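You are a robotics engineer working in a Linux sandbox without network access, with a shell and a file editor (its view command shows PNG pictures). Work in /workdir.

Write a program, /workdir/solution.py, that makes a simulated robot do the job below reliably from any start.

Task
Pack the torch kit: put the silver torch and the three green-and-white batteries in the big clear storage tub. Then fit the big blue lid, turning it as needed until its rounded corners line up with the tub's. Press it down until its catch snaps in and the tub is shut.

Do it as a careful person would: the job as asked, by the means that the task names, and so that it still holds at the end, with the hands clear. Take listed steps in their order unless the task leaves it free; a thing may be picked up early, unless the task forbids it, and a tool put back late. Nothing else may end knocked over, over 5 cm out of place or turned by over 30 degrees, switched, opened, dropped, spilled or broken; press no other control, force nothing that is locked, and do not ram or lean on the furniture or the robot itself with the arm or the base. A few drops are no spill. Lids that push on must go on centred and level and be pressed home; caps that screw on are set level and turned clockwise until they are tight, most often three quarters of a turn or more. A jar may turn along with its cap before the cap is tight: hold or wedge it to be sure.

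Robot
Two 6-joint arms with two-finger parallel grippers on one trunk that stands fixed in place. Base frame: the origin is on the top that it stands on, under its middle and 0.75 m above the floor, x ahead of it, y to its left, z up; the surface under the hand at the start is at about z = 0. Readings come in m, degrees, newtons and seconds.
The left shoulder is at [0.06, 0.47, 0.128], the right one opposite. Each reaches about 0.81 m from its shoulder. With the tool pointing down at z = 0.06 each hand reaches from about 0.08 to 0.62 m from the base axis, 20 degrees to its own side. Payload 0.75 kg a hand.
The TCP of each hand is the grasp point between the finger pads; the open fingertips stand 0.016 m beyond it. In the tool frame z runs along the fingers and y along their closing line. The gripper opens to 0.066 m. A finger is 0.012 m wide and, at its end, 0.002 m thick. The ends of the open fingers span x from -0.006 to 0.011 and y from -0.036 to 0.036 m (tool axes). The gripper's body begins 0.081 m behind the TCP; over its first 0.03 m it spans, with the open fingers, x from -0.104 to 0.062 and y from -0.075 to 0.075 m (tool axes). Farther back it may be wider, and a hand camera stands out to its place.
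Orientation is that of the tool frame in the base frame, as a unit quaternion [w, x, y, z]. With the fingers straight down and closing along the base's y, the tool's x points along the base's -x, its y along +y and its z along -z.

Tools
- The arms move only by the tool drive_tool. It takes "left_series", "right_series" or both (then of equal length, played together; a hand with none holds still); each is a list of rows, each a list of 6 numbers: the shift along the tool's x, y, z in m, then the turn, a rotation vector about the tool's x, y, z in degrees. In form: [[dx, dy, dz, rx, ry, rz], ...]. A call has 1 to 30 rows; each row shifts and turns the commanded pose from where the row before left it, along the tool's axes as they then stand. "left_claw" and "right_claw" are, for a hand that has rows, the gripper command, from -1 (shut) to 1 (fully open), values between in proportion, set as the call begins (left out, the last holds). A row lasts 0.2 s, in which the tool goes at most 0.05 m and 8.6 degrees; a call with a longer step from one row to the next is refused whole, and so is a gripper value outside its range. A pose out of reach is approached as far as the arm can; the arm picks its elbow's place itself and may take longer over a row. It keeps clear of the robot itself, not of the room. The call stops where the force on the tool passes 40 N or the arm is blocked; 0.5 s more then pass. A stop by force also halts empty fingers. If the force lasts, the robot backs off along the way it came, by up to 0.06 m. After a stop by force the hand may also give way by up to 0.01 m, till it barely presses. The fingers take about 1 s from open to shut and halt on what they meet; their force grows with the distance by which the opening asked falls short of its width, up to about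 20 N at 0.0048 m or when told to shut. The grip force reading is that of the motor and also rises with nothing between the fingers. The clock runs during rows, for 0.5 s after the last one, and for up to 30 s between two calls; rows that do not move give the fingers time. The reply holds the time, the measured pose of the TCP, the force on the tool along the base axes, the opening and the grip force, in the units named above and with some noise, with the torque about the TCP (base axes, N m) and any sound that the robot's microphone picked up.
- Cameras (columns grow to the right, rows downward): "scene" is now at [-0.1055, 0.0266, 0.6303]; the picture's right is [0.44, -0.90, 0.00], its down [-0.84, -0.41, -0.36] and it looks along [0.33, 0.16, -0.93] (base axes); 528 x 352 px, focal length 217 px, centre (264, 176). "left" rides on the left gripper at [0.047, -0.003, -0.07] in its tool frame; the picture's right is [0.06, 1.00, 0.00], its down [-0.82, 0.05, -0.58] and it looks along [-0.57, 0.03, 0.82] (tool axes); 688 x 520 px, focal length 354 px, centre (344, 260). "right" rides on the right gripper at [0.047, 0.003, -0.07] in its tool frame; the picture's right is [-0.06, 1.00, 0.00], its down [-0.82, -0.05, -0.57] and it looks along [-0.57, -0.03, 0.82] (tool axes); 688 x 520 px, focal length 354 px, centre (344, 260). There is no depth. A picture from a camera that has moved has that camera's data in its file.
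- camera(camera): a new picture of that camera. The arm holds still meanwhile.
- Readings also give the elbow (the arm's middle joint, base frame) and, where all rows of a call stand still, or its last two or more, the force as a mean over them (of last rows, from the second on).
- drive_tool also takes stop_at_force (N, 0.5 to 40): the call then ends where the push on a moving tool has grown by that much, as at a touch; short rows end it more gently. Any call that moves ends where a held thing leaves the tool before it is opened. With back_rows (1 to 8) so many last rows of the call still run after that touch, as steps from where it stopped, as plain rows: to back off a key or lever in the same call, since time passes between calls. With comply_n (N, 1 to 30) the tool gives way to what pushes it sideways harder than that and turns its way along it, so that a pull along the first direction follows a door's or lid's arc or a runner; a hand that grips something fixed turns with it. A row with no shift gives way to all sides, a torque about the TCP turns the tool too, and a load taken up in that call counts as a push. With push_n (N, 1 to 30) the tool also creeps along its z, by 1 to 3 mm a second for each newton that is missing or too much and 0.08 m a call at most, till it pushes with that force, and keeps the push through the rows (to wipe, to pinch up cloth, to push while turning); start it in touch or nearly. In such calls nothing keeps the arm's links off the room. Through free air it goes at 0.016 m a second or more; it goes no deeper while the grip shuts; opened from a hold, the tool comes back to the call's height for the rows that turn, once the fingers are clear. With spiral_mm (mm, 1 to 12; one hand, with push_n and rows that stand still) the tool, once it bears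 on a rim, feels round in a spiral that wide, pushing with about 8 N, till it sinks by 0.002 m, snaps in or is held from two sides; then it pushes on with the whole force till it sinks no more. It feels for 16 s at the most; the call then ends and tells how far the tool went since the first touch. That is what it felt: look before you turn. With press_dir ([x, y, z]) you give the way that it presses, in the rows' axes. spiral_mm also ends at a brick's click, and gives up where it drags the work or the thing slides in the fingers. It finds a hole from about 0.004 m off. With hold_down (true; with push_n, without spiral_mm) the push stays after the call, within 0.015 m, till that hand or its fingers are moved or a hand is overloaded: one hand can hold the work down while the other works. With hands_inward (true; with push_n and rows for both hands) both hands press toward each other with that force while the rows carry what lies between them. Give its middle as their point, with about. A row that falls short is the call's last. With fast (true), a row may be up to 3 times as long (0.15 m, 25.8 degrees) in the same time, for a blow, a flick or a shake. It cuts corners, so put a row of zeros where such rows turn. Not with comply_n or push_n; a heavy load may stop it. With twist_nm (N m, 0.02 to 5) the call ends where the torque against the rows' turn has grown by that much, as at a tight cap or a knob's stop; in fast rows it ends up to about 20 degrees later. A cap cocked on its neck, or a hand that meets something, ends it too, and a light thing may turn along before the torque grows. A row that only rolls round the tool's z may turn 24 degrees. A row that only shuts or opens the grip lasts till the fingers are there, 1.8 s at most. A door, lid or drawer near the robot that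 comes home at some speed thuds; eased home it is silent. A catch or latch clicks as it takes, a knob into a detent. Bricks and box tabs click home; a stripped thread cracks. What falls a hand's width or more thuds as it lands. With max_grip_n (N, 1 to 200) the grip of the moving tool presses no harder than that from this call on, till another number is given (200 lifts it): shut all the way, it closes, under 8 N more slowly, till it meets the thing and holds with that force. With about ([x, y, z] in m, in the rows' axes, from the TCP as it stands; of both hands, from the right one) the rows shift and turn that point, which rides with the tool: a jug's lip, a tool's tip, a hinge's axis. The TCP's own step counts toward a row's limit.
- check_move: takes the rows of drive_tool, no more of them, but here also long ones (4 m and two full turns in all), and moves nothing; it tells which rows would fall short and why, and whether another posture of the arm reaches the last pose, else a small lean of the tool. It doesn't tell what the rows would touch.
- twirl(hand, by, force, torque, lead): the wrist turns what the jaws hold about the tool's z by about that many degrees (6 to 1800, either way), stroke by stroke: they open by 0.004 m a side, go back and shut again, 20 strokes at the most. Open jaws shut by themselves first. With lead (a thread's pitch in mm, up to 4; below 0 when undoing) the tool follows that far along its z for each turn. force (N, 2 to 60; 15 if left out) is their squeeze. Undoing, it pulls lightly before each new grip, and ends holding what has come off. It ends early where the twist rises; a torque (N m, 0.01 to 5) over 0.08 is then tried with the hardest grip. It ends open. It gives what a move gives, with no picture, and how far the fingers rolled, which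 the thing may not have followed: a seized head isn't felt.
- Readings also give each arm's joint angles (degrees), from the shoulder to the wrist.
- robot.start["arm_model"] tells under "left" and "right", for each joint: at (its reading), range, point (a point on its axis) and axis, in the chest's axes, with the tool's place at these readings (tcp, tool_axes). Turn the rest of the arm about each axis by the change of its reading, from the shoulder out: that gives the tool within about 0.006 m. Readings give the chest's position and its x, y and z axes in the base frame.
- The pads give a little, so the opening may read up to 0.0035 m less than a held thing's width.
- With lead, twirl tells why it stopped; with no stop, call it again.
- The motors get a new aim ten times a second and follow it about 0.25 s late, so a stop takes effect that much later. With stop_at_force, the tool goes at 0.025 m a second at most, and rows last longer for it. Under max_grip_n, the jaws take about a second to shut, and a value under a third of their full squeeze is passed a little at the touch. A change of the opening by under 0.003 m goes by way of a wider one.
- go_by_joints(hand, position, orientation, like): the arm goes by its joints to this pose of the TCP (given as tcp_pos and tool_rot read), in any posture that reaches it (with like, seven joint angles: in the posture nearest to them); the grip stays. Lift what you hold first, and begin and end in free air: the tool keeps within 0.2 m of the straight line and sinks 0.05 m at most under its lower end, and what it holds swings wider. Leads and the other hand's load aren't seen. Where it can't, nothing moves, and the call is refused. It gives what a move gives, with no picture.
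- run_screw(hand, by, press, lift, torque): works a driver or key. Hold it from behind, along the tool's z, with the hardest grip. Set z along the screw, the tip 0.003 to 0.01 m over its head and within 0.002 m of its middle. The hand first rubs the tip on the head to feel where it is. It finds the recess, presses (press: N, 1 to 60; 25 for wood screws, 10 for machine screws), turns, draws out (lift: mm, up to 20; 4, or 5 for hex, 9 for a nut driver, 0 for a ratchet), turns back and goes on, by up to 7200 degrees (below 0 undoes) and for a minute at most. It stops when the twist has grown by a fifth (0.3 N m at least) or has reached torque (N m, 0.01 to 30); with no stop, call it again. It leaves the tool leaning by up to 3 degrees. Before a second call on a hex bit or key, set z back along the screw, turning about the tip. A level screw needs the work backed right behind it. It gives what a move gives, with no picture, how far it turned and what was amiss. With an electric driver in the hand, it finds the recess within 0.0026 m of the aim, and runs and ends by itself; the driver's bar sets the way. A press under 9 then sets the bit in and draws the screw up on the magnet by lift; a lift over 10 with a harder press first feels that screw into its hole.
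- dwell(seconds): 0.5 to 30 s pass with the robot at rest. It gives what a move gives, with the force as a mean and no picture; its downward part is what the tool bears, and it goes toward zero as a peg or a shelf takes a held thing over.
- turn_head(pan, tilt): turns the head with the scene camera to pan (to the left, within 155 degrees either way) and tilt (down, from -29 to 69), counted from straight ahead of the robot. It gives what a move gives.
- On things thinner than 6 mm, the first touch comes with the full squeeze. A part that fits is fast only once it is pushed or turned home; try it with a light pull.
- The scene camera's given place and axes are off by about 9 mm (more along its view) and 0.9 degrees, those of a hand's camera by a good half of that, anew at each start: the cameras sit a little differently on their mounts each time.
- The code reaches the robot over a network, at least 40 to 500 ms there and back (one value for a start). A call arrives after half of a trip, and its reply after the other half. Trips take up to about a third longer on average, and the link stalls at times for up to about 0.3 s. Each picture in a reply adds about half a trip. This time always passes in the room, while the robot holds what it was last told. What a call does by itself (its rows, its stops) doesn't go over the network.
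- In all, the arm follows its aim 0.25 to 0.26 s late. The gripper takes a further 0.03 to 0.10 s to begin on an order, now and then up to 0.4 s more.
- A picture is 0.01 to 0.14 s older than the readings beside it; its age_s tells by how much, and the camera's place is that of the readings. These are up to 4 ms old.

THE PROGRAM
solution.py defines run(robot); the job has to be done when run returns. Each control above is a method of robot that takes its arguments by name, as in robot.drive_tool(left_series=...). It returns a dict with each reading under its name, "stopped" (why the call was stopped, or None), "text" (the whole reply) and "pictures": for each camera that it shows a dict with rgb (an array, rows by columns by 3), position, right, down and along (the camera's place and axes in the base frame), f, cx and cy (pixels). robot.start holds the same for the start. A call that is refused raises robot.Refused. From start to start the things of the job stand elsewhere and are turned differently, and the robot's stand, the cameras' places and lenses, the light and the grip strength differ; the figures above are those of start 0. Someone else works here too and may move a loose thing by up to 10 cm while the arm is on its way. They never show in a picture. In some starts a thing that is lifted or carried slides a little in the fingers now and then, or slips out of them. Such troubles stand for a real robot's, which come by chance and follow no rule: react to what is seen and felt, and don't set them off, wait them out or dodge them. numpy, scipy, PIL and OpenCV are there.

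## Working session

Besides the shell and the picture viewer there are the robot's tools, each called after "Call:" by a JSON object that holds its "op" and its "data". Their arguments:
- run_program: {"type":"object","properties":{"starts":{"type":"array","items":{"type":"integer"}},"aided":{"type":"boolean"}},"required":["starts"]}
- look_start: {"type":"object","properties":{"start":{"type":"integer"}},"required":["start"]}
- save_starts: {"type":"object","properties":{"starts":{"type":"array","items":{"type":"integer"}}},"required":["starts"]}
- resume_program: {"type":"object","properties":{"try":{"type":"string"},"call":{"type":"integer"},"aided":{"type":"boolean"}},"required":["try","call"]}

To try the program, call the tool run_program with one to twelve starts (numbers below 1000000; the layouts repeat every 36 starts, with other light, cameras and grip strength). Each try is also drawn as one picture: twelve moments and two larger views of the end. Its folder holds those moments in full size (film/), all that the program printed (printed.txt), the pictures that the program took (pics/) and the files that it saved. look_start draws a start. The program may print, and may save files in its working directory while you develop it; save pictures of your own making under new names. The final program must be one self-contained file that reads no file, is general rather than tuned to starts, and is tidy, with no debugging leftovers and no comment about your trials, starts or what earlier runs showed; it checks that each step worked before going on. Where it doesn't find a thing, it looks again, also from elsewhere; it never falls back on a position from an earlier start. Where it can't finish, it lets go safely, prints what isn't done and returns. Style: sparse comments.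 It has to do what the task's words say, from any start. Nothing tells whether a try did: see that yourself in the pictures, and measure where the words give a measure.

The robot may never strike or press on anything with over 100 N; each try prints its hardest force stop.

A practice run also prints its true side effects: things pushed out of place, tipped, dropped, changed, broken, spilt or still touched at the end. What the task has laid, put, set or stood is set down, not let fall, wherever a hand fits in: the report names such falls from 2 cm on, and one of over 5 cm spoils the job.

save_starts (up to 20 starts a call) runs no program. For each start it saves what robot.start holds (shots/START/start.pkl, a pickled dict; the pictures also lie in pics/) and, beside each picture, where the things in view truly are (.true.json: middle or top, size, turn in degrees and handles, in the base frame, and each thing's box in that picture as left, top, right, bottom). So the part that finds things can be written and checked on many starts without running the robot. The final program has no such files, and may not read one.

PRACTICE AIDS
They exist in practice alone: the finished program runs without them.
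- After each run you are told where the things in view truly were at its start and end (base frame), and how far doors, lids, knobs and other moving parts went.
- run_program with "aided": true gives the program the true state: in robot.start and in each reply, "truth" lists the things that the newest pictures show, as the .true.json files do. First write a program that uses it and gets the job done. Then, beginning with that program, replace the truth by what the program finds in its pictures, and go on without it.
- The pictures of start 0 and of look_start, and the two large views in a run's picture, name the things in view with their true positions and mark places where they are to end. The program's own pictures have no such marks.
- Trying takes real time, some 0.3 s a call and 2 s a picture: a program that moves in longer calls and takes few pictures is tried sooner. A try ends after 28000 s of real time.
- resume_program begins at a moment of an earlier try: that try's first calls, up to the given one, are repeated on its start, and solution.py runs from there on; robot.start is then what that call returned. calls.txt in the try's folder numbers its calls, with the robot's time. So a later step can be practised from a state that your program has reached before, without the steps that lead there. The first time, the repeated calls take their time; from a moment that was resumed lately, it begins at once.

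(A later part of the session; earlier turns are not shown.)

```bash
cd /workdir && cat src/f_job.py
```

```text
# ---------------------------------------------------------------- the job

KIT = Counter({TORCH: 1, BATTERY: 3})
CRAMPED = 0.14


class Survey:
    """Finds the things and keeps track of them."""

    def __init__(self, robot):
        self.link, self.room, self.rng = Link(robot), Room(), np.random.default_rng(1)
        self.arms = self.room.arms = [Arm(name, self.link, self.room, self.rng) for name in ("left", "right")]
        self.head, self.facing = Eye("scene", robot.start), None
        self.sightings, self.landmarks, self.rejected = [], {}, []

    def overview(self, y):
        pan = round(np.degrees(np.arctan2(y, 0.55)) / 5) * 5
        if self.facing is None or abs(pan - self.facing) > 5:
            self.link.call("turn_head", pan=float(pan), tilt=62.0)
            self.facing = pan
        return self.link.picture(self.head)

    def use(self, arm):
        for other in self.arms:
            if other is not arm:
                other.rest()
        return arm

    def closest(self, point):
        return min(self.arms, key=lambda arm: arm.radius(point))

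    def other(self, arm):
        return self.arms[arm is self.arms[0]]

    def tour(self, by_hand=True):
        """Pictures of the table with the middle and reach of what each covers: by the head, then by the hands."""
        self.use(None)
        for y in (0.3, -0.25, 0.0):
            yield self.overview(y), np.array([0.17, y, 0]), np.array([0.25, 0.36, 0])
        for y, x in product((0.3, 0.45, 0.15, 0.58, 0.0, -0.2, -0.4), (0.3, 0.14, 0.0)) if by_hand else ():
            target = np.array([min(x, self.room.wall - 0.1), y, 0])
            with attempt("A view was left out"):
                yield self.use(self.closest(target)).view(target, (0.25, 0.36), (0, 40)), target, 0.16

    def find(self, kind):
        """The tub or the lid, anywhere on the table."""
        for picture, middle, reach in self.tour():
            for rough in search(picture, kind, middle - reach, middle + reach)[:1]:
                thing = fit(rough, [picture], 0.02, rad(5), upright=True)
                if thing.score > 60:
                    return thing
        raise Trouble(f"the {kind.name} was not found")

    def map_table(self):
        pictures = [self.overview(y) for y in (-0.25, 0.3)]
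        self.room.wall = wall_in(pictures) or self.room.wall
        self.room.clutter = [spheres for picture in pictures for spheres in clutter_in(picture, self.room.wall)]

    def get_bearings(self):
        """Keeps high over the unknown table until the arms are calibrated and the things are found."""
        room = self.room
        room.wall, room.level = max((arm.spheres() @ [1, 0, 0, 1]).max() for arm in self.arms), 0.23
        room.tub = self.find(TUB)
        self.map_table()
        room.level = TUB_TOP
        self.learn(self.overview(room.tub.p[1]))
        for arm in self.arms:
            self.calibrate(self.use(arm))
        self.use(None)
        self.check_tub([self.overview(room.tub.p[1])])
        room.lid = self.find(LID)
        self.map_table()
        room.level = 0.0

    def calibrate(self, arm):
        """Views the tub from many postures, to learn where a hand and its camera truly are."""
        postures, weights = [], np.array([1.5, 2.5, 1.5, 1, 1, 0.8])
        for slant in np.minimum(np.arange(20, 150, 8), 52):
            q, clear = arm.viewpoints(self.room.tub.p + 0.05 * UP, (0.27, 0.42), (0, slant), [self.room.tub])
            if not len(q):
                continue
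            novelty = cdist(q * weights, postures * weights).min(1).clip(0, 1.6) if postures else 0
            postures.append(q[np.argmax(novelty - 1.5 * norm((q - arm.q) * JOINT_SCALE) + ramp(clear, 0, 0.06))])
            with attempt("A view was left out"):
                arm.go(postures[-1])
                if self.learn(arm.look()) >= 7:
                    arm.margin = 0.02
                    return
        raise Trouble(f"the views of the {arm.name} camera do not agree")

    def learn(self, picture):
        """Adds a view of the tub to the calibration. Tells how many views of that camera agree with it."""
        seen = sight_tub(picture, self.room.tub, self.rng)
        if picture.eye is not self.head and norm(seen.p - self.room.tub.p) > 0.006:
            overview = self.overview(self.room.tub.p[1])
            if self.check_tub([overview], 0.006):
                self.learn(overview)
        self.sightings.append(Sighting(picture, seen, self.room.tub))
        calibrate(self.sightings)
        own = [each for each in self.sightings if each.picture.eye is picture.eye]
        for each in own:
            each.seen = max(each.seen, fit(each.landmark, [each.picture], 0.02, rad(5)), key=lambda seen: seen.score)
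        calibrate(self.sightings)
        return sum(each.sound and norm(each.seen.p - each.landmark.p) < 0.004 for each in own)

    def check_tub(self, pictures, least=0.0, covered=False):
        """Brings the tub and its contents up to date if it has moved by more than a little; tells by how much."""
        old, new = self.room.tub, sight(self.room.tub, pictures)
        if new.score < 60:
            if covered:
                return 0.0
            raise Trouble("the tub is not seen where it was")
        twist = yaw_of(old.r.T @ new.r)
        moved = norm(new.p - old.p) + 0.08 * abs(twist)
        if moved <= least:
            return 0.0
        for thing in self.packed():
            thing.p, thing.r = new.p + turn("z", twist) @ (thing.p - old.p), turn("z", twist) @ thing.r
        self.room.tub = Thing(TUB, new.p * [1, 1, 0], turn("z", yaw_of(old.r) + twist), new.score)
        return moved

    def tub_has_gone(self):
        return self.check_tub([self.overview(self.room.tub.p[1])], 0.012, covered=True)

    def in_tub(self, thing):
        return girth(*((thing.p - self.room.tub.p) @ self.room.tub.r)[:2]) < 0.097

    def on_table(self, thing):
        return thing.p[0] < self.room.wall - 0.025 and abs(thing.p[1]) < UNSURVEYED and not self.in_tub(thing)

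    def packed(self, kind=None):
        return [thing for thing in self.room.things if self.in_tub(thing) and kind in (None, thing.kind)]

    def missing(self):
        return KIT - Counter(thing.kind for thing in self.packed())

    def loose(self):
        return [thing for thing in self.room.things if not self.in_tub(thing) and thing.kind in self.missing()]

    def strays(self, picture, middle, reach):
        """The torches and batteries that a picture shows on the table and that are not known yet."""
        known = self.room.things + self.rejected * (picture.eye is self.head)
        return [thing for kind in KIT for thing in spot(picture, kind, middle, reach) if self.on_table(thing)
                and all(norm(thing.p - other.p) > 0.8 * kind.half_length for other in known if other.kind is kind)]

    def unfound(self):
        return self.missing() - Counter(thing.kind for thing in self.loose())

    def find_kit(self):
        for view in self.tour():
            for thing in sorted(self.strays(*view), key=lambda thing: -thing.score):
                if thing.kind in self.unfound():
                    self.room.adopt(thing)
            if not self.unfound():
                return
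        if not self.loose():
            raise Trouble("a part of the kit was not found")

    def examine(self, thing, picture):
        """Updates a thing from a close picture, or forgets it. Views that differ a little refine the calibration."""
        others = [other for other in self.room.things if other is not thing and other.kind is thing.kind]
        found = [seen for seen in spot(picture, thing.kind, thing.p, 0.12) if self.on_table(seen)
                 and all(norm(seen.p - other.p) > min(0.02, norm(seen.p - thing.p)) for other in others)]
        if not found:
            self.room.forget(thing)
            self.rejected.append(thing)
            raise Trouble(f"no {thing.kind.name} where one was expected")
        seen = max(found, key=lambda seen: seen.score - 3 * norm(seen.p - thing.p))
        same = thing in self.landmarks and norm(seen.p - thing.p) < 0.028 \
            and abs(wrap(yaw_of(seen.r) - yaw_of(thing.r), np.pi)) < rad(12)
        if not same:
            self.landmarks[thing] = lying(seen)
        # A flat view tells little about the distance.
        ray = (seen.p - picture.position) / norm(seen.p - picture.position)
        across = np.cross(ray, UP) / norm(ray[:2])
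        upward, trust = np.cross(across, ray), ramp(-ray[2], 0.5, 0.8)
        seen.information = np.pad(np.outer(across, across) + trust ** 2 * np.outer(upward, upward),
                                  (0, 3)) / (0.1 * thing.kind.half_width) ** 2
        self.sightings.append(Sighting(picture, seen, self.landmarks[thing]))
        if same:
            calibrate(self.sightings)
        seen, away = self.sightings[-1].seen, np.cross(UP, across)
        ray = seen.p - picture.position
        hit = picture.position + ray * (thing.kind.height - picture.position[2]) / ray[2]
        thing.p = hit + (1 - trust) * ((self.landmarks[thing].p - hit) @ away) * away
        thing.r, thing.score = turn("z", yaw_of(seen.r)), seen.score

    def take_stock(self, picture):
        """Updates the tub's contents from a picture. Gives those laid there that it does not show."""
        hidden = []
        for kind, count in KIT.items():
            laid = self.packed(kind)
            found = spot(picture, SEEN_IN_TUB[kind], self.room.tub.p, 0.09, TUB_FLOOR)
            for seen in [replace(seen, kind=kind) for seen in found if self.in_tub(seen)][:count]:
                match = min(laid, key=lambda thing: norm(thing.p - seen.p), default=None)
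                laid = [thing for thing in laid if thing is not match]
                if not match or norm(match.p - seen.p) > 0.35 * kind.half_length:
                    self.room.forget(match)
                    self.room.put(seen)
            hidden += laid
        return hidden

    def look_into_tub(self):
        """Gives the things laid in the tub that none of several views shows."""
        arm, least = self.use(self.closest(self.room.tub.p)), None
        for slants in ((0, 20), (15, 30), (0, 30)):
            elsewhere = None if least is None else arm.q + self.rng.normal(0, 0.8, 6)
            picture = arm.view(self.room.tub.p, (0.3, 0.38), slants, [self.room.tub, *self.packed()], elsewhere)
            self.check_tub([picture], 0.005)
            hidden = self.take_stock(picture)
            least = hidden if least is None else min(hidden, least, key=len)
            if not hidden and not self.missing():
                break
        return least

    def locate_lid(self):
        """Finds the lid however it lies: on the table, on the tub or leaning against it."""
        self.use(None)
        overview, guesses = self.overview(self.room.lid.p[1]), []
        for lift in (0.0, 0.05, LID_SEAT):
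            guesses += search(overview, LID, np.array([0, -0.6]), np.array([0.4, 0.6]), 2, lift, 0.6)[:1]
        if not guesses:
            raise Trouble("the lid was not found")
        lid = self.room.lid = tumbled(guesses, [overview], self.rng)
        arm = self.closest(lid.p)
        arm.grip(0.01, 1)
        with self.room.expecting([[(*lid.p, 0.16)]]):
            picture = arm.view(lid.p, (0.36, 0.45), (0, 45), [lid])
        lid = tumbled([lid, *guesses], [overview, picture], self.rng)
        self.room.lid = lying(lid) if lid.p[2] < 0.012 else lid
        self.check_tub([overview, picture], 0.008, covered=True)


class Job(Survey):
    def __init__(self, robot):
        super().__init__(robot)
        self.tries, self.taken, self.low_side = Counter(), None, 0
        self.checked = self.lid_handled = self.closed = False

    # ---- handling

    def enter(self, station):
        """Goes to a station's entry. Beside the tub it stops above the rim first, to see that the tub has stayed."""
        arm, p = station.arm, station.p + station.lead
        hover = arm.linkage.inverse(p + max(TUB_TOP + 0.04 - p[2], 0) * UP, station.r)
        above, there = arm.gaps(np.array([hover, arm.linkage.inverse(station.p, station.r)]))
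        beside = there[TO_TUB] < 0.1
        for q in [hover] * bool(beside and above.min() > 0.012) + [station.entry]:
            arm.go(q)
            if beside and self.tub_has_gone():
                raise Trouble("the tub has been moved")

    def close_on(self, grip, opening):
        """Goes down until the fingertips touch, narrows the jaws, touches again and closes them."""
        station, arm = grip.station, grip.station.arm
        arm.lower(*station.above(0.02))
        arm.settle(*station.above(0.018), 0.004)
        arm.lower(*station.above(0.005), 0.003)
        for width in (min(grip.width + 0.007, OPEN), opening):
            if arm.touch(station.p, station.r) > 0.008:
                raise Trouble("the fingers came down on something")
            if grip.load.kind is BATTERY and arm.centre(station.p, station.r) > 0.008:
                raise Trouble("the fingers did not get to the battery")
            arm.grip(width)

    def take(self, grip):
        station, arm = grip.station, grip.station.arm
        self.close_on(grip, 0.0)
        if not -0.005 < arm.width - grip.width < 0.004:
            raise Trouble(f"the fingers missed the {grip.load.kind.name}")
        arm.load = grip.load
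        self.room.forget(grip.thing)
        self.taken = replace(grip, station=replace(station, p=arm.pose[0] + station.stroke, r=arm.pose[1]))
        if station.stroke.any():
            arm.slide(self.taken.station.p + 0.004 * UP, station.r, 0.004)
        arm.slide(self.taken.station.above(0.05)[0], station.r, 0.007)

    def land(self, arm, p, r):
        """Lowers the load until it touches. The torch may hang lower than it was taken."""
        if arm.lower(p + 0.006 * UP, r) > (0.03 if arm.load.kind is TORCH else 0.014):
            raise Trouble("something is in the way")
        arm.touch(p, r)
        if arm.width < EMPTY:
            raise Trouble(f"the {arm.load.kind.name} has left the fingers")

    def let_go(self, arm):
        laid = arm.held
        arm.grip(min(arm.width + (0.016 if laid.kind is LID else 0.012), OPEN), 4)
        arm.load = None
        self.room.put(laid)

    def check_hold(self, arm, picture):
        self.low_side = swung(picture, arm.load, *arm.pose)
        if self.low_side:
            raise Trouble("the torch has swung down in the fingers")

    def swing_down(self, arm):
        """Sets the low end of a hanging torch on the table and swings the hand round it. Gives the pose to end in."""
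        taken, axis = self.taken, self.taken.load.r[:, 0]
        side = self.low_side or np.sign(axis[0])
        slid = replace(taken, load=replace(taken.load, p=0.06 * side * np.sign(axis[0]) * axis))
        for span in (0.04, 0.12):
            for place in places(slid, taken.thing.p * [1, 1, 0], span, [0.17], run=0.12 * side)[:1]:
< truncated lines 306-429 >
...RCH else (0.14, 0.24) if station else (0.17, 0.28)
        for _ in range(2):
            picture = arm.view(thing.p, distances, (0, 40), [thing], station and station.entry)
            self.examine(thing, picture)
            if picture.covers(thing.p + np.outer([-1.1, 1.1], thing.kind.half_length * thing.r[:, 0])).all():
                break
            del self.landmarks[thing]
        return arm

    def approach(self, grip):
        """Goes to the entry of a grip and corrects it by what the hand sees from there."""
        arm, thing = self.use(grip.station.arm), grip.thing
        arm.grip(grip.opening, 3)
        self.enter(grip.station)
        picture = arm.look()
        if thing.kind is BATTERY:
            self.examine(thing, picture)
        elif agreement(picture, thing) < 0.3:
            raise Trouble("the torch is not under the hand")
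        grip, moved = grip.following(thing)
        if moved > 0.009:
            raise Trouble(f"the {thing.kind.name} is not under the hand")
        return grip

    def shove(self, battery, grip, shove):
        """Pushes a battery out with another one from where the robot lets no finger go."""
        self.inspect(grip.thing)
        self.inspect(battery, shove)
        plan = self.plan_shove(battery, [grip.thing])
        if not plan:
            raise Trouble("no way to push the battery out")
        (grip, shove), arm = plan, shove.arm
        self.take(self.approach(grip))
        arm.go(shove.entry)
        arm.lower(*shove.above(0.02))
        arm.settle(*shove.above(0.015), 0.003)
        self.land(arm, shove.p, shove.r)
        p = np.array([*shove.p[:2], arm.pose[0][2] + 0.001])
        arm.settle(p, shove.r, 0.002)
        battery.p = battery.p + 0.6 * shove.stroke
        arm.slide(p + shove.stroke, shove.r, 0.003)
        arm.slide(p + shove.stroke + 0.7 * shove.lead, shove.r)
        self.put_back(arm)

    def drag(self, battery, grip):
        """Draws a battery out along the table with a light pinch that would not bear it."""
        self.inspect(battery, grip.station)
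        grip = self.plan_drag(battery)
        if not grip:
            raise Trouble("no way to draw the battery out")
        self.close_on(self.approach(grip), grip.width - 0.002)
        arm, stroke = grip.station.arm, grip.station.stroke
        battery.p = battery.p + stroke
        arm.slide(arm.pose[0] + stroke + 0.001 * UP, arm.pose[1], 0.004)
        arm.grip(min(grip.width + 0.012, OPEN), 4)
        arm.slide(arm.pose[0] + 0.05 * UP, arm.pose[1])

    def extricate(self, battery):
        """Works on a battery that lies by an arm's base, if it is hard to take there. Tells whether it did."""
        grip, tries = self.plan_drag(battery), self.tries
        if grip and grip.station.cost + tries[battery, "take"] < 2.8:
            tries[battery, "take"] += 1
            return False
        helpers = [thing for thing in self.loose() if thing.kind is BATTERY and thing is not battery]
        plan = self.plan_shove(battery, helpers)
        costs = {"shove": plan[1].cost if plan else np.inf, "drag": grip.station.cost if grip else np.inf,
                 "clear": 9 + 20 * tries[battery, "clear"] if helpers else np.inf, "take": 25}
        way = min(costs, key=lambda way: costs[way] + 1.5 * tries[battery, way])
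        tries[battery, way] += 1
        if way == "shove":
            self.shove(battery, *plan)
        elif way == "drag":
            self.drag(battery, grip)
        elif way == "clear":
            helper = max(helpers, key=lambda thing: self.closest(thing.p).radius(thing.p))
            self.move(helper, self.inspect(helper), self.clearing)
        return way != "take"

    def move(self, thing, seen_by, destination):
        plan = self.plan_move(thing, destination)
        if plan and plan[0].station.arm is not seen_by:
            self.inspect(thing, plan[0].station)
            plan = self.plan_move(thing, destination)
        if not plan:
            raise Trouble(f"no way to move the {thing.kind.name}")
        self.take(self.approach(plan[0]))
        self.lay(*plan, destination)

    def descend(self, place):
        """Brings the load down to just above its place. Tells whether the tub has stayed where it was meanwhile."""
        arm = place.arm
        arm.rise()
        if arm.load.kind is TORCH:
            self.check_hold(arm, arm.look())
        arm.go(place.entry)
        picture = arm.look()
        if self.check_tub([picture, self.overview(self.room.tub.p[1])], 0.005):
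            return False
        if arm.load.kind is TORCH:
            self.check_hold(arm, picture)
        for height in (0.125, 0.08, 0.035):
            if height < place.lead[2] - 0.025:
                short = arm.lower(*place.above(height))
                if height > 0.05 and self.tub_has_gone():
                    return False
                if short > 0.02:
                    raise Trouble("something is in the way")
        return True

    def lay(self, grip, place, destination):
        arm = place.arm
        for _ in range(4):
            if self.descend(place):
                self.land(arm, place.p, place.r)
                self.let_go(arm)
                return arm.slide(place.p + place.lead, place.r, 0.01)
            place = destination(grip)
            if not place:
                raise Trouble(f"no place for the {grip.thing.kind.name}")
        raise Trouble("the tub does not stay in place")

    def cramped(self, thing):
        return thing.kind is BATTERY and self.closest(thing.p).radius(thing.p) < CRAMPED

    def rank(self, thing):
        """The torch goes first, then the batteries by an arm's base, then the others from the easiest on."""
        arm = self.closest(thing.p)
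        if thing.kind is TORCH or self.cramped(thing):
            return arm.radius(thing.p) - 1 - (thing.kind is TORCH)
        return min((grip.station.cost for grip in grips(arm, thing, STYLES[BATTERY])), default=np.inf)

    def stow(self, thing):
        self.landmarks.clear()
        arm = self.inspect(thing)
        if not (self.cramped(thing) and self.extricate(thing)):
            self.move(thing, arm, self.destination)

    def pack(self):
        """One step of the packing. While a battery is cramped, the one most in the open is kept to push it with."""
        order = sorted(self.loose(), key=self.rank)
        if order:
            kept = any(map(self.cramped, order)) and max(order, key=lambda thing: self.closest(thing.p).radius(thing.p)
                                                         * (thing.kind is BATTERY))
            thing = min(order, key=lambda thing: self.tries[thing] // 4 + 2 * (thing is kept))
            self.tries[thing] += 1
            self.stow(thing)
        elif self.missing():
            if self.tries:
                self.look_into_tub()
            if self.missing():
                self.find_kit()
        else:
            for thing in self.look_into_tub():
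                if any(stray.kind is thing.kind for view in self.tour(False) for stray in self.strays(*view)):
                    self.room.forget(thing)
            self.checked = not self.missing()

    # ---- the lid

    def plan_lid(self, candidates):
        """A pinch on the lid and a way to hold it on the tub, with a free way between them."""
        options = [(grip, seat) for grip in candidates for seat in seats(grip, self.room.tub)]
        for grip, seat in sorted(options, key=lambda pair: pair[0].station.cost + pair[1].cost)[:12]:
            ends = [replace(end, p=end.p * [1, 1, 0] + LID_CARRY * UP)
                    for end in (grip.thing, absolute(grip.load, seat.p, seat.r))]
            if seat.arm.level_route(grip.load, *ends, [grip.thing]) \
                    and (seat.arm.load or seat.arm.reaches(grip.station, grip.opening)):
                return grip, seat
        raise Trouble("no way to bring the lid onto the tub")

    def watch(self, arm, expected=()):
        """Puts a hand where its camera sees the tub from the side, clear of what will come there."""
        room = self.room
        arm.grip(0.01, 1)
        with room.expecting(expected):
            for slants in ((48, 62), (30, 50)):
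                with attempt("A view was left out"):
                    return arm.view(room.tub.p + 0.08 * UP, (0.33, 0.43), slants, [room.tub, room.lid])
        raise Trouble("no view of the tub")

    def reference(self, picture):
        """The tub as the hand that looks on sees it, errors of its camera included."""
        self.check_tub([picture, self.overview(self.room.tub.p[1])], 0.005, covered=True)
        return fit(self.room.tub, [picture], 0.005, rad(1), (6, 4, 3, 2, 2))

    def make_room(self, least):
        """Draws the open tub a little away from the wall if that leaves less than a gap for the lid."""
        room = self.room
        self.use(None)
        self.check_tub([self.overview(room.tub.p[1])], 0.002)
        gap = room.wall - (ring(*LID_RINGS[0]) @ room.tub.r.T + room.tub.p)[:, 0].max()
        stations = [each for arm in self.arms for each in hooks(arm, room.tub, 0.012 - gap)] if gap < least else []
        if stations:
            station = min(stations, key=lambda station: station.cost)
            arm = station.arm
            arm.grip(0.002, 3)
            arm.go(station.entry)
            arm.lower(station.p, station.r)
            arm.slide(station.p + station.stroke, station.r, 0.003)
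            arm.slide(station.p, station.r)
            arm.slide(station.p + station.lead, station.r, 0.008)
            self.look_into_tub()

    def pinch(self, grip):
        room, arm = self.room, grip.station.arm
        arm.grip(grip.opening, 3)
        self.enter(grip.station)
        room.lid = sight(room.lid, [arm.look(), self.overview(room.lid.p[1])], room.lid.p[2] < 0.005)
        grip, moved = grip.following(room.lid)
        if room.lid.score < 50 or moved > 0.013:
            raise Trouble("the lid is not under the hand")
        self.take(grip)
        self.link.snaps = 0

    def sight_held(self, arm, pictures):
        """Brings up to date how the lid hangs in the hand."""
        lid = sight(arm.held, pictures, upright=False)
        if lid.score < 45 * len(pictures):
            lid = tumbled([lid, arm.held], pictures, self.rng)
        if lid.score < 30:
            raise Trouble("the lid is not seen in the hand")
        arm.load = relative(lid, *arm.pose)

    def steer(self, arm, tub, height, tolerance):
        """Brings the lid to a height above the tub as the other hand sees both. Fails if the tub has moved."""
        for count in range(6):
            arm.settle(*arm.holding(over(tub, arm.held, height)), tolerance / 2)
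            picture = self.other(arm).look()
            self.sight_held(arm, [picture])
            if height > 0.125 and self.check_tub([picture, self.overview(tub.p[1])], 0.009, covered=True):
                return False
            aside, askew = misfit(tub, arm.held, height)
            if aside < tolerance and askew < tolerance + 0.002:
                break
            if count > 1 and max(aside, askew) > 0.008:
                raise Trouble("the lid does not follow the hand")
        return True

    def seat(self, arm, tub):
        """Lowers the lid until its groove takes the tub's rim, aiming a little differently each time."""
        for aside in (0.0, 0.0015, 0.0015, 0.002):
            aim = replace(tub, p=tub.p + aside * heading(self.rng.uniform(0, 2 * np.pi)))
            self.steer(arm, aim, 0.113, 0.0013)
            arm.settle(*arm.holding(over(aim, arm.held, 0.108)), 0.001)
            self.land(arm, *arm.holding(over(aim, arm.held, LID_SEAT)))
            if sight(arm.held, [self.other(arm).look()], upright=False).p[2] - tub.p[2] < LID_SEAT + 0.003:
                break
        self.let_go(arm)
        arm.slide(arm.pose[0] + 0.05 * UP, arm.pose[1], 0.008)

    def fit_lid(self):
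        grip, seat = self.plan_lid([grip for arm in self.arms for grip in pinches(arm, self.room.lid)])
        arm, observer = seat.arm, self.other(seat.arm)
        arm.rest()
        tub = self.reference(self.watch(observer, [arm.spheres(q) for q in (seat.entry, grip.station.entry)]))
        self.pinch(grip)
        for _ in range(4):
            arm.slide(arm.pose[0] + (LID_CARRY - arm.held.p[2]) * UP, arm.pose[1], 0.008)
            self.sight_held(arm, [arm.look(), self.overview(arm.held.p[1])])
            arm.carry(over(self.room.tub, absolute(grip.load, seat.p, seat.r), LID_CARRY))
            if tub.score < 120:
                tub = self.reference(observer.look())
            if self.steer(arm, tub, LID_CARRY, 0.02) and self.steer(arm, tub, 0.13, 0.004):
                self.seat(arm, tub)
                self.room.lid = sight(self.room.lid, [observer.look()], upright=False)
                return
            grip, seat = self.plan_lid([replace(grip, thing=arm.held, load=arm.load)])
            tub = self.reference(self.watch(observer, [arm.spheres(seat.entry)]))
        raise Trouble("the tub does not stay in place")

    def press_lid(self):
        room = self.room
        middle = room.lid.p + LID_PANEL * UP
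        stations = [station for arm in self.arms for station in presses(arm, room.lid, room.tub, middle)]
        if not stations:
            raise Trouble("no way to press on the lid")
        station = min(stations, key=lambda station: station.cost)
        arm = self.use(station.arm)
        arm.grip(0.002, 3)
        arm.go(station.entry)
        arm.lower(*station.above(0.006))
        arm.touch(station.p, station.r)
        for force in (22, 32):
            arm.press(force)
            if self.link.snaps:
                break
        arm.slide(*station.above(0.05), 0.008)
        room.lid = sight(room.lid, [self.watch(arm)], upright=False)

    def shut(self):
        room = self.room
        if self.lid_handled:
            self.locate_lid()
        if norm((room.lid.p - room.tub.p)[:2]) > 0.23:
            self.make_room(0.009 if self.lid_handled else 0.004)
        self.lid_handled = True
        if not self.link.snaps or misfit(room.tub, room.lid, LID_SEAT)[0] > 0.03:
            self.fit_lid()
        if misfit(room.tub, room.lid, LID_SEAT)[0] < 0.012 or self.link.snaps:
            self.press_lid()
            self.closed = self.link.snaps > 0 and misfit(room.tub, room.lid, LID_SEAT)[1] < 0.007


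def run(robot):
    job = Job(robot)
    if job.insist(job.get_bearings, lambda: True, 2) and job.insist(job.pack, lambda: job.checked, 30):
        job.link.snaps = 0
        job.insist(job.shut, lambda: job.closed, 8)
    with attempt("Could not let go"):
        job.recover()
    with attempt("Could not park the arms"):
        job.use(None)
    for kind, count in (job.missing() if job.room.tub else KIT).items():
        print(f"Not done: {count} x {kind.name} not in the tub")
    print("The tub is shut." if job.closed else "Not done: the tub is not shut")
```

```bash
cd /workdir && sed -n 300,432p src/f_job.py
```

```text
        """Sets the low end of a hanging torch on the table and swings the hand round it. Gives the pose to end in."""
        taken, axis = self.taken, self.taken.load.r[:, 0]
        side = self.low_side or np.sign(axis[0])
        slid = replace(taken, load=replace(taken.load, p=0.06 * side * np.sign(axis[0]) * axis))
        for span in (0.04, 0.12):
            for place in places(slid, taken.thing.p * [1, 1, 0], span, [0.17], run=0.12 * side)[:1]:
                arm.go(place.entry)
                run = place.lead * [1, 1, 0]
                height = 0.07 + arm.lower(place.p + run + 0.07 * UP, place.r, force=14)
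                for along, up in ((0.55, 0.96), (0.23, 0.85), (0.0, 0.68)):
                    arm.slide(place.p + along * run + up * height * UP, place.r, 0.004)
                return place.p, place.r
        return None

    def put_back(self, arm):
        p, r, kind = self.taken.station.p, self.taken.station.r, arm.load.kind
        if kind is LID:
            arm.rise(arm.pose[0][2] + LID_CARRY - arm.held.p[2])
            arm.load = self.taken.load
            arm.carry(absolute(arm.load, p + 0.12 * UP, r))
        else:
            arm.rise()
            end = kind is TORCH and self.swing_down(arm)
            if end:
                p, r = end
            else:
                arm.go(arm.linkage.inverse(p + 0.06 * UP, r))
        arm.lower(p + 0.006 * UP, r)
        if arm.touch(p, r) > 0.05 and self.tries["put back"] < 3:
            self.tries["put back"] += 1
            raise Trouble(f"the {kind.name} has not come down")
        self.let_go(arm)
        arm.slide(arm.pose[0] + 0.04 * UP, r)

    def recover(self):
        """Empties the hands and takes them up."""
        self.link.call("dwell", seconds=1.0)
        for arm in self.arms:
            if arm.load and arm.width < EMPTY:
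                fallen, arm.load = lying(arm.held), None
                if fallen.kind is LID or not self.in_tub(fallen):
                    self.room.put(fallen)
            if arm.load:
                self.put_back(arm)
            elif arm.pose[0][2] < 0.13:
                arm.grip(min(arm.width + 0.012, OPEN), 4)
            arm.rise()

    def insist(self, step, done, tries):
        upset = False
        for _ in range(tries):
            with attempt("Setback"):
                if upset:
                    self.recover()
                upset = True
                step()
                upset = False
                if done():
                    return True
        return False

    # ---- packing

    def destination(self, grip):
        """A place in the tub, or else one on the table from which the other arm can go on."""
        room, arm, thing = self.room, grip.station.arm, grip.thing
        floor = room.tub.p + TUB_FLOOR * UP
        span, lifts = (0.014, (0.27, 0.235, 0.2, 0.17, 0.135)) if thing.kind is TORCH else (0.066, (0.145, 0.13))
        found = places(grip, floor, span, lifts)[:1]
        if not found and thing.kind is TORCH:
            found = places(grip, floor, span, lifts, ignore=self.packed())[:1]
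        heir = self.closest(room.tub.p)
        if not (found and found[0].cost < 3.5) and heir is not arm and heir.radius(thing.p) > 0.58:
            between = np.array([0.17, room.tub.p[1] + 0.14 * np.sign(thing.p[1] - room.tub.p[1]), 0])
            found += [place for place in places(grip, between, 0.08, [0.07, 0.035 + thing.kind.hang], heir)
                      if not self.in_tub(place) and heir.radius(place.p) < 0.57][:1]
        return min(found, key=lambda place: place.cost, default=None)

    def clearing(self, grip):
        """A place on the table where a hand can take a battery at any lean."""
        arm = grip.station.arm
        x, y = grid(np.arange(0.1, 0.3, 0.02), np.arange(0.2, 0.4, 0.02) * np.sign(arm.linkage.shoulder[1]))
        spots = np.column_stack([x, y, 0 * x])
        space = self.room.distances(spots + 0.05 * UP, arm, [grip.thing]).min(1)
        return next(iter(places(grip, spots[space.argmax()], 0.01, [0.07])), None)

    def plan_move(self, thing, destination):
        """The grip on a thing and the place for it that are the easiest together, if there are any."""
        options = [grip for arm in self.arms for grip in grips(arm, thing, STYLES[thing.kind])]
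        best, least, tried = None, np.inf, {arm: set() for arm in self.arms}
        for grip in sorted(options, key=lambda grip: grip.station.cost):
            station, arm = grip.station, grip.station.arm
            key = grip.width, *np.round(grip.load.r[:, 0], 1)
            if least < station.cost + 1:
                break
            if len(tried[arm]) < (5 if best else 20) and key not in tried[arm] and arm.reaches(station, grip.opening):
                tried[arm].add(key)
                place = destination(grip)
                if place and station.cost + place.cost < least:
                    best, least = (grip, place), station.cost + place.cost
        return best

    def plan_drag(self, battery):
        arm = self.closest(battery.p)
        outward = (battery.p - arm.linkage.shoulder) * [1, 1, 0] / arm.radius(battery.p)
        for veer in rad([0, -35, 35]):
            options = grips(arm, battery, STYLES[BATTERY], 0.035 * turn("z", veer) @ outward)
            for grip in sorted(options, key=lambda grip: grip.station.cost)[:10]:
                if arm.reaches(grip.station, grip.opening):
                    return grip
        return None

    def plan_shove(self, battery, helpers):
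        """A grip on one end of another battery and a shove with it, if there are any."""
        arm, holds = self.closest(battery.p), {}
        for helper in helpers:
            for grip in sorted(grips(arm, helper, BY_ONE_END), key=lambda grip: grip.station.cost):
                holds.setdefault((*np.round(np.abs(grip.load.p), 3), grip.load.p[0] > 0), grip)
        options = [(grip, shove) for grip in holds.values() if grip.load.p[2] > 0.006
                   for shove in shoves(grip, battery)[:3]]
        for grip, shove in sorted(options, key=lambda pair: pair[0].station.cost + pair[1].cost)[:12]:
            if arm.reaches(shove, grip.width) and arm.reaches(grip.station, grip.opening):
                return grip, shove
        return None

    def inspect(self, thing, station=None):
        """Looks closely at a thing: with the nearest hand, or from near a station with the hand that goes there."""
        arm = self.use(station.arm if station else self.closest(thing.p))
        arm.grip(OPEN, 1)
        distances = (0.28, 0.36) if thing.kind is TORCH else (0.14, 0.24) if station else (0.17, 0.28)
        for _ in range(2):
            picture = arm.view(thing.p, distances, (0, 40), [thing], station and station.entry)
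            self.examine(thing, picture)
```

```bash
cd /workdir && cat src/d_arm.py
```

```text
# ---------------------------------------------------------------- motion

# A joint stays behind its aim by its friction; the upper arm's friction and sag grow per metre of stretch.
PLAY, STRETCH_PLAY, STRETCH_SAG = rad([0.25, 0.2, 0.45, 0.2, 0.3, 0.3]), rad(2.2), rad(-4.0)
UPPER_ARM = np.eye(6)[1]
STRETCHED = rad(62)  # With a straighter elbow, the force reading is mostly friction and the arm is soft.
REST = rad([0, -33, 100, 0, 108, 0])


class Trouble(Exception):
    """A step went wrong and may be tried again."""


@contextmanager
def attempt(otherwise):
    try:
        yield
    except (Trouble, ValueError, IndexError) as trouble:
        print(f"{otherwise}: {trouble}")


class Link:
    """Calls the robot, keeps its latest readings and counts the snaps that it hears."""

    def __init__(self, robot):
        self.robot, self.readings, self.snaps = robot, robot.start, 0

    def call(self, control, **arguments):
        try:
            reply = getattr(self.robot, control)(**arguments)
        except self.robot.Refused as refusal:
            raise Trouble(f"{control} was refused: {refusal}")
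        self.snaps += bool(re.search(r"heard:.*(snap|click)", reply["text"]))
        if "time_s" in reply:
            self.readings = reply
        return reply

    def picture(self, eye):
        return Picture(eye, self.call("camera", camera=eye.name)["pictures"][eye.name])


@dataclass
class Station:
    """A pose to work in, the straight way down to it, and a stroke to be made from there."""
    arm: "Arm"
    p: np.ndarray
    r: np.ndarray
    lead: np.ndarray
    stroke: np.ndarray
    cost: float

    @property
    def entry(self):
        return self.arm.linkage.inverse(self.p + self.lead, self.r)

    def above(self, height):
        return self.p + self.lead * height / self.lead[2], self.r


class Arm:
    """Works in true angles, which differ from the readings by the offsets that its camera has revealed."""

    def __init__(self, name, link, room, rng):
        start = link.readings
        self.name, self.link, self.room, self.rng = name, link, room, rng
        self.linkage = Linkage(start["arm_model"][name], np.array(start["chest position"]))
        self.eye = Eye(name, start, self.linkage)
        self.base = BASE + [*self.linkage.shoulder[:2], 0, 0]
        self.aim = self.read
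        self.load = None
        self.margin = 0.035

    @property
    def read(self):
        return self.linkage.inverse(*tool_pose(self.link.readings, self.name))

    @property
    def q(self):
        return self.read + self.eye.error[:6]

    @property
    def pose(self):
        return self.linkage.forward(self.q)

    @property
    def held(self):
        return absolute(self.load, *self.pose)

    @property
    def width(self):
        return self.link.readings[self.name + "_width"]

    def radius(self, points):
        return norm((points - self.linkage.shoulder)[..., :2])

    def spheres(self, q=None):
        """The arm as an obstacle for the other one."""
        q = (self.q if q is None else q)[None]
        hand = np.vstack([finger_spheres(self.width)[::3], PALM, WRIST] + [thing_spheres(t) for t in [self.load] if t])
        links = self.linkage.links(q)[0]
        return np.vstack([np.column_stack([carried(hand, *self.linkage.forward(q))[0], hand[:, 3] + 0.015]),
                          np.column_stack([links, np.full(len(links), LINK + 0.015)])])

    def gaps(self, q, droop=0.0):
        return self.room.gaps(self, q, self.width, self.load, droop=droop)

    def look(self):
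        return self.link.picture(self.eye)

    def rows(self, aims):
        p, r = self.linkage.forward(np.asarray(aims))
        back = np.swapaxes(r[:-1], 1, 2)
        return np.hstack([(back @ np.diff(p, axis=0)[..., None])[..., 0], np.degrees(rotvec(back @ r[1:]))]).tolist()

    def play(self, aims, opening=None, **options):
        if opening is not None:
            options[self.name + "_claw"] = float(2 * opening / OPEN - 1)
        stopped = self.link.call("drive_tool", **{self.name + "_series": self.rows(aims)}, **options)["stopped"]
        self.aim = self.read if stopped else aims[-1]
        if stopped and "as much as was asked" not in stopped:
            raise Trouble(stopped)
        return bool(stopped)

    def drive(self, path, **options):
        """Follows postures, leading each joint by its play. Tells whether a touch ended the move."""
        for first in range(0, len(path), 30):
            part = np.vstack([self.read, path[first:first + 30] - self.eye.error[:6]])
            stretch = self.linkage.stretch(part)[:, None] * UPPER_ARM
            sag, plays = STRETCH_SAG * stretch, PLAY + STRETCH_PLAY * stretch
            slack = [np.clip(self.aim - self.read - sag[0], -plays[0], plays[0])]
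            for step, play in zip(np.diff(part, axis=0), plays[1:]):
                slack.append(np.clip(slack[-1] + 8 * step, -play, play))
            if self.play(part + sag + slack, **options):
                return True
            if self.miss(*self.linkage.forward(part[-1] + self.eye.error[:6])) > 0.04:
                raise Trouble(f"the {self.name} arm fell short")
        return False

    def miss(self, p, r):
        here, axes = self.pose
        return norm(p - here) + 0.1 * norm(rotvec(r @ axes.T))

    def grip(self, opening, rows=5):
        self.play([self.aim] * (rows + 1), opening)

    def settle(self, p, r, within=0.001):
        goal = self.linkage.inverse(p, r)
        for _ in range(4):
            if self.miss(p, r) < within:
                break
            self.drive(np.linspace(self.q, goal, 3)[1:])

    def slide(self, p, r, step=0.005, **options):
        """Moves the tool along a straight line."""
        here, axes = self.pose
        count = int(max(norm(p - here), 0.25 * norm(rotvec(r @ axes.T))) / step) + 1
        return self.drive(self.linkage.inverse(*line(here, axes, p, r, np.arange(1, count + 1) / count)), **options)

    def lower(self, p, r, step=0.005, force=20):
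        """Slides down until something resists. Friction also trips the force stop, so a firmer step tests each stop."""
        def stopped(goal, step, force):
            return self.slide(goal, r, step, **{"stop_at_force": force} if self.q[2] > STRETCHED else {})

        while stopped(p, step, force):
            here, least = self.pose[0], np.interp(self.radius(p), [0.25, 0.5], [0.005, 0.009])
            probe = (p - here) * min(1, np.clip(0.4, least / norm(p - here), 2 * least / norm(p - here)))
            stopped(here + probe, 0.002, 26)
            if probe[2] > -0.003 or self.pose[0][2] - here[2] > 0.4 * probe[2]:
                self.relax()
                break
        return self.pose[0][2] - p[2]

    def relax(self):
        if self.miss(*self.linkage.forward(self.aim + self.eye.error[:6])) > 0.001:
            self.play(np.linspace(self.aim, self.read, 3))

    def touch(self, p, r):
        """Comes to rest on a surface that is expected at a pose. Tells how much higher it lies."""
        short = self.lower(p - 0.003 * UP, r, 0.002, 13) - 0.003
        self.relax()
        return short

    def centre(self, p, r):
        """Makes good what the fingertips have skidded on the table. Tells how far they still are from a pose."""
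        if norm((self.pose[0] - p)[:2]) > 0.0035:
            self.settle(np.array([*p[:2], self.pose[0][2]]), r, 0.003)
        return norm((self.pose[0] - p)[:2])

    def press(self, force):
        """Leans straight down until the force has grown by so much, then eases off."""
        start, (p, r) = self.aim, self.linkage.forward(self.aim)
        if not self.play(self.linkage.inverse(p - np.arange(0, 0.04, 0.002)[:, None] * UP, r), stop_at_force=force):
            self.play(np.linspace(self.aim, start, 6))

    def sweep(self, states, to_angles, step):
        """Goes through waypoints, easing into and out of each."""
        path = []
        for a, b in zip(states, states[1:]):
            p, r = self.linkage.forward(to_angles(np.linspace(a, b, 20)))
            turns = norm(rotvec(np.swapaxes(r[:-1], 1, 2) @ r[1:]))
            count = int(1.5 * 19 * np.maximum(norm(np.diff(p, axis=0)), 0.28 * turns).max() / step) + 2
            shares = np.arange(1, count + 1)[:, None] / count
            if norm(b - a) > 1e-9:
                path.append(to_angles(a + (b - a) * shares ** 2 * (3 - 2 * shares)))
        if path:
            self.drive(np.vstack(path))

    def go(self, goal):
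        for droop in (1.0, 0.6, 0.3, 0.0) if self.load else (0.0,):
            way = route(self.q, goal, partial(self.gaps, droop=droop), JOINT_SCALE, self.margin, self.rng)
            if way:
                return self.sweep([self.q, *way], lambda q: q, 0.025 if self.load else 0.036)
        raise Trouble(f"no free way for the {self.name} arm")

    def level_angles(self, load, states):
        """Postures that hold a load level at states of x, y, z and yaw."""
        r = turn("z", states[..., 3]) @ load.r.T
        return self.linkage.inverse(states[..., :3] - r @ load.p, r)

    def level_route(self, load, start, goal, ignore=()):
        """Waypoints on which a load stays level between two of its poses."""
        def gaps(states):
            return self.room.gaps(self, self.level_angles(load, states), 0.02, load, ignore)

        yaw = yaw_of(start.r)
        ends = np.array([[*start.p, yaw], [*goal.p, yaw + wrap(yaw_of(goal.r) - yaw)]])
        way = np.delete(gaps(ends), TO_WALL, 1).min() > -0.004 and route(*ends, gaps, LEVEL_SCALE, self.margin, self.rng)
        return way and [ends[0], *way]

    def carry(self, goal):
        way = self.level_route(self.load, self.held, goal)
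        if not way:
            raise Trouble(f"no free way for the {self.load.kind.name}")
        self.slide(*self.linkage.forward(self.level_angles(self.load, way[0])))
        self.sweep(way, lambda states: self.level_angles(self.load, states), 0.015)

    def holding(self, goal):
        """The tool pose that puts the load at a pose."""
        r = goal.r @ self.load.r.T
        return goal.p - r @ self.load.p, r

    def rise(self, least=0.0):
        """Goes straight up, as far as there is room, until whatever may hang from the fingers would clear the tub."""
        p, r = self.pose
        height = max(TUB_TOP + 0.03 + (self.load.kind.hang + self.load.kind.half_width if self.load else 0.03), least)
        path = self.linkage.inverse(p + np.arange(0, max(height - p[2], 0.001), 0.012)[:, None] * UP, r)
        gaps = self.gaps(path)
        free = np.cumprod((gaps > np.minimum(gaps[0] - 0.003, self.margin)).all(1)).astype(bool)
        self.drive(path[free][1:])

    def rest(self):
        if norm((self.q - REST) * JOINT_SCALE) > 0.02:
            self.go(REST)

    def reaches(self, station, opening):
        """Asks the robot whether its own body leaves room for a station near its base."""
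        if self.radius(station.p) > 0.19:
            return True
        if abs(self.width - opening) > 0.004:
            self.grip(opening)
        work = self.linkage.inverse(station.p - 0.003 * UP + np.linspace(0, station.stroke, 6), station.r)
        rows = self.rows(np.vstack([np.linspace(self.q, station.entry, 6), work]) - self.eye.error[:6])
        last_short = re.search(r"(\d+) \(row", self.link.call("check_move", **{self.name + "_series": rows})["text"])
        return not last_short or int(last_short[1]) < 6

    def stations(self, p, r, lead, cost, opening, load=None, ignore=(), keep=120, stroke=0.0):
        """Those of many poses that are free along their leads and a stroke, the cheapest and roomiest first."""
        def crowding(gaps):
            return np.where(gaps.min(-1) > 0.002, (3 * ramp(gaps, COMFORT, 0.002) ** 2).sum(-1), np.inf)

        def gaps(q):
            return self.room.gaps(self, q, opening, load, ignore, on_table=True)

        lead, stroke = np.broadcast_to(lead, p.shape), np.broadcast_to(stroke, p.shape)
        q, entry = self.linkage.inverse(p, r), self.linkage.inverse(p + lead, r)
        cost = cost + 2 * ramp(entry[:, 2], rad(60), rad(30))
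        able = np.flatnonzero(np.minimum(self.linkage.spare(q), self.linkage.spare(entry)) > -0.04)
        able = able[np.argsort(cost[able])[:25 * keep]]
        if not len(able):
            return []
        rough = cost[able] + crowding(gaps(q[able]))
        found = []
        for i in able[np.argsort(rough)[:min(keep, np.isfinite(rough).sum())]]:
            shifts = np.vstack([np.linspace(0, way, 9) for way in (lead[i], stroke[i]) if way.any()])
            tight = crowding(gaps(self.linkage.inverse(p[i] + shifts, r[i])).min(0))
            travel = 0.5 * norm((entry[i] - self.q) * JOINT_SCALE)
            found.append(Station(self, p[i], r[i], lead[i], stroke[i], cost[i] + tight + travel))
        return sorted((station for station in found if np.isfinite(station.cost)), key=lambda s: s.cost)

    def viewpoints(self, target, distances, slants, ignore=()):
        """Free postures from which the camera sees a point above the fingertips, and how clear each view is."""
        azimuth, spin, slant, distance = self.rng.uniform(
            [-np.pi, -np.pi, rad(slants[0]), distances[0]], [np.pi, np.pi, rad(slants[1]), distances[1]], (2500, 4)).T
        frame = turn("z", azimuth) @ turn("y", slant)
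        r = frame @ turn("z", spin) @ DOWN @ turn("y", rad(16))
        away = distance[:, None] * frame[..., 2]
        q = self.linkage.inverse(target + away - r @ self.eye.mount[0], r)
        keep = np.flatnonzero(self.linkage.spare(q) > 0.03)
        if len(keep):
            keep = keep[self.gaps(q[keep]).min(1) > self.margin]
        sight = target + np.linspace(0.15, 0.9, 8)[:, None] * away[keep, None]
        return q[keep], self.room.distances(sight, self, ignore)[..., 1:].min((1, 2), initial=1)

    def view(self, target, distances, slants, ignore=(), near=None):
        """Takes a picture of a point from a posture near the present or the given one."""
        q, clear = self.viewpoints(target, distances, slants, ignore)
        if not len(q):
            raise Trouble(f"no viewpoint for the {self.name} camera")
        travel = norm((q - (self.q if near is None else near)) * JOINT_SCALE)
        askew = self.linkage.forward(q)[1][:, 2, 1] ** 2
        self.go(q[np.argmin(travel + askew + 0.3 * ramp(clear, 0.04, 0))])
        return self.look()
```

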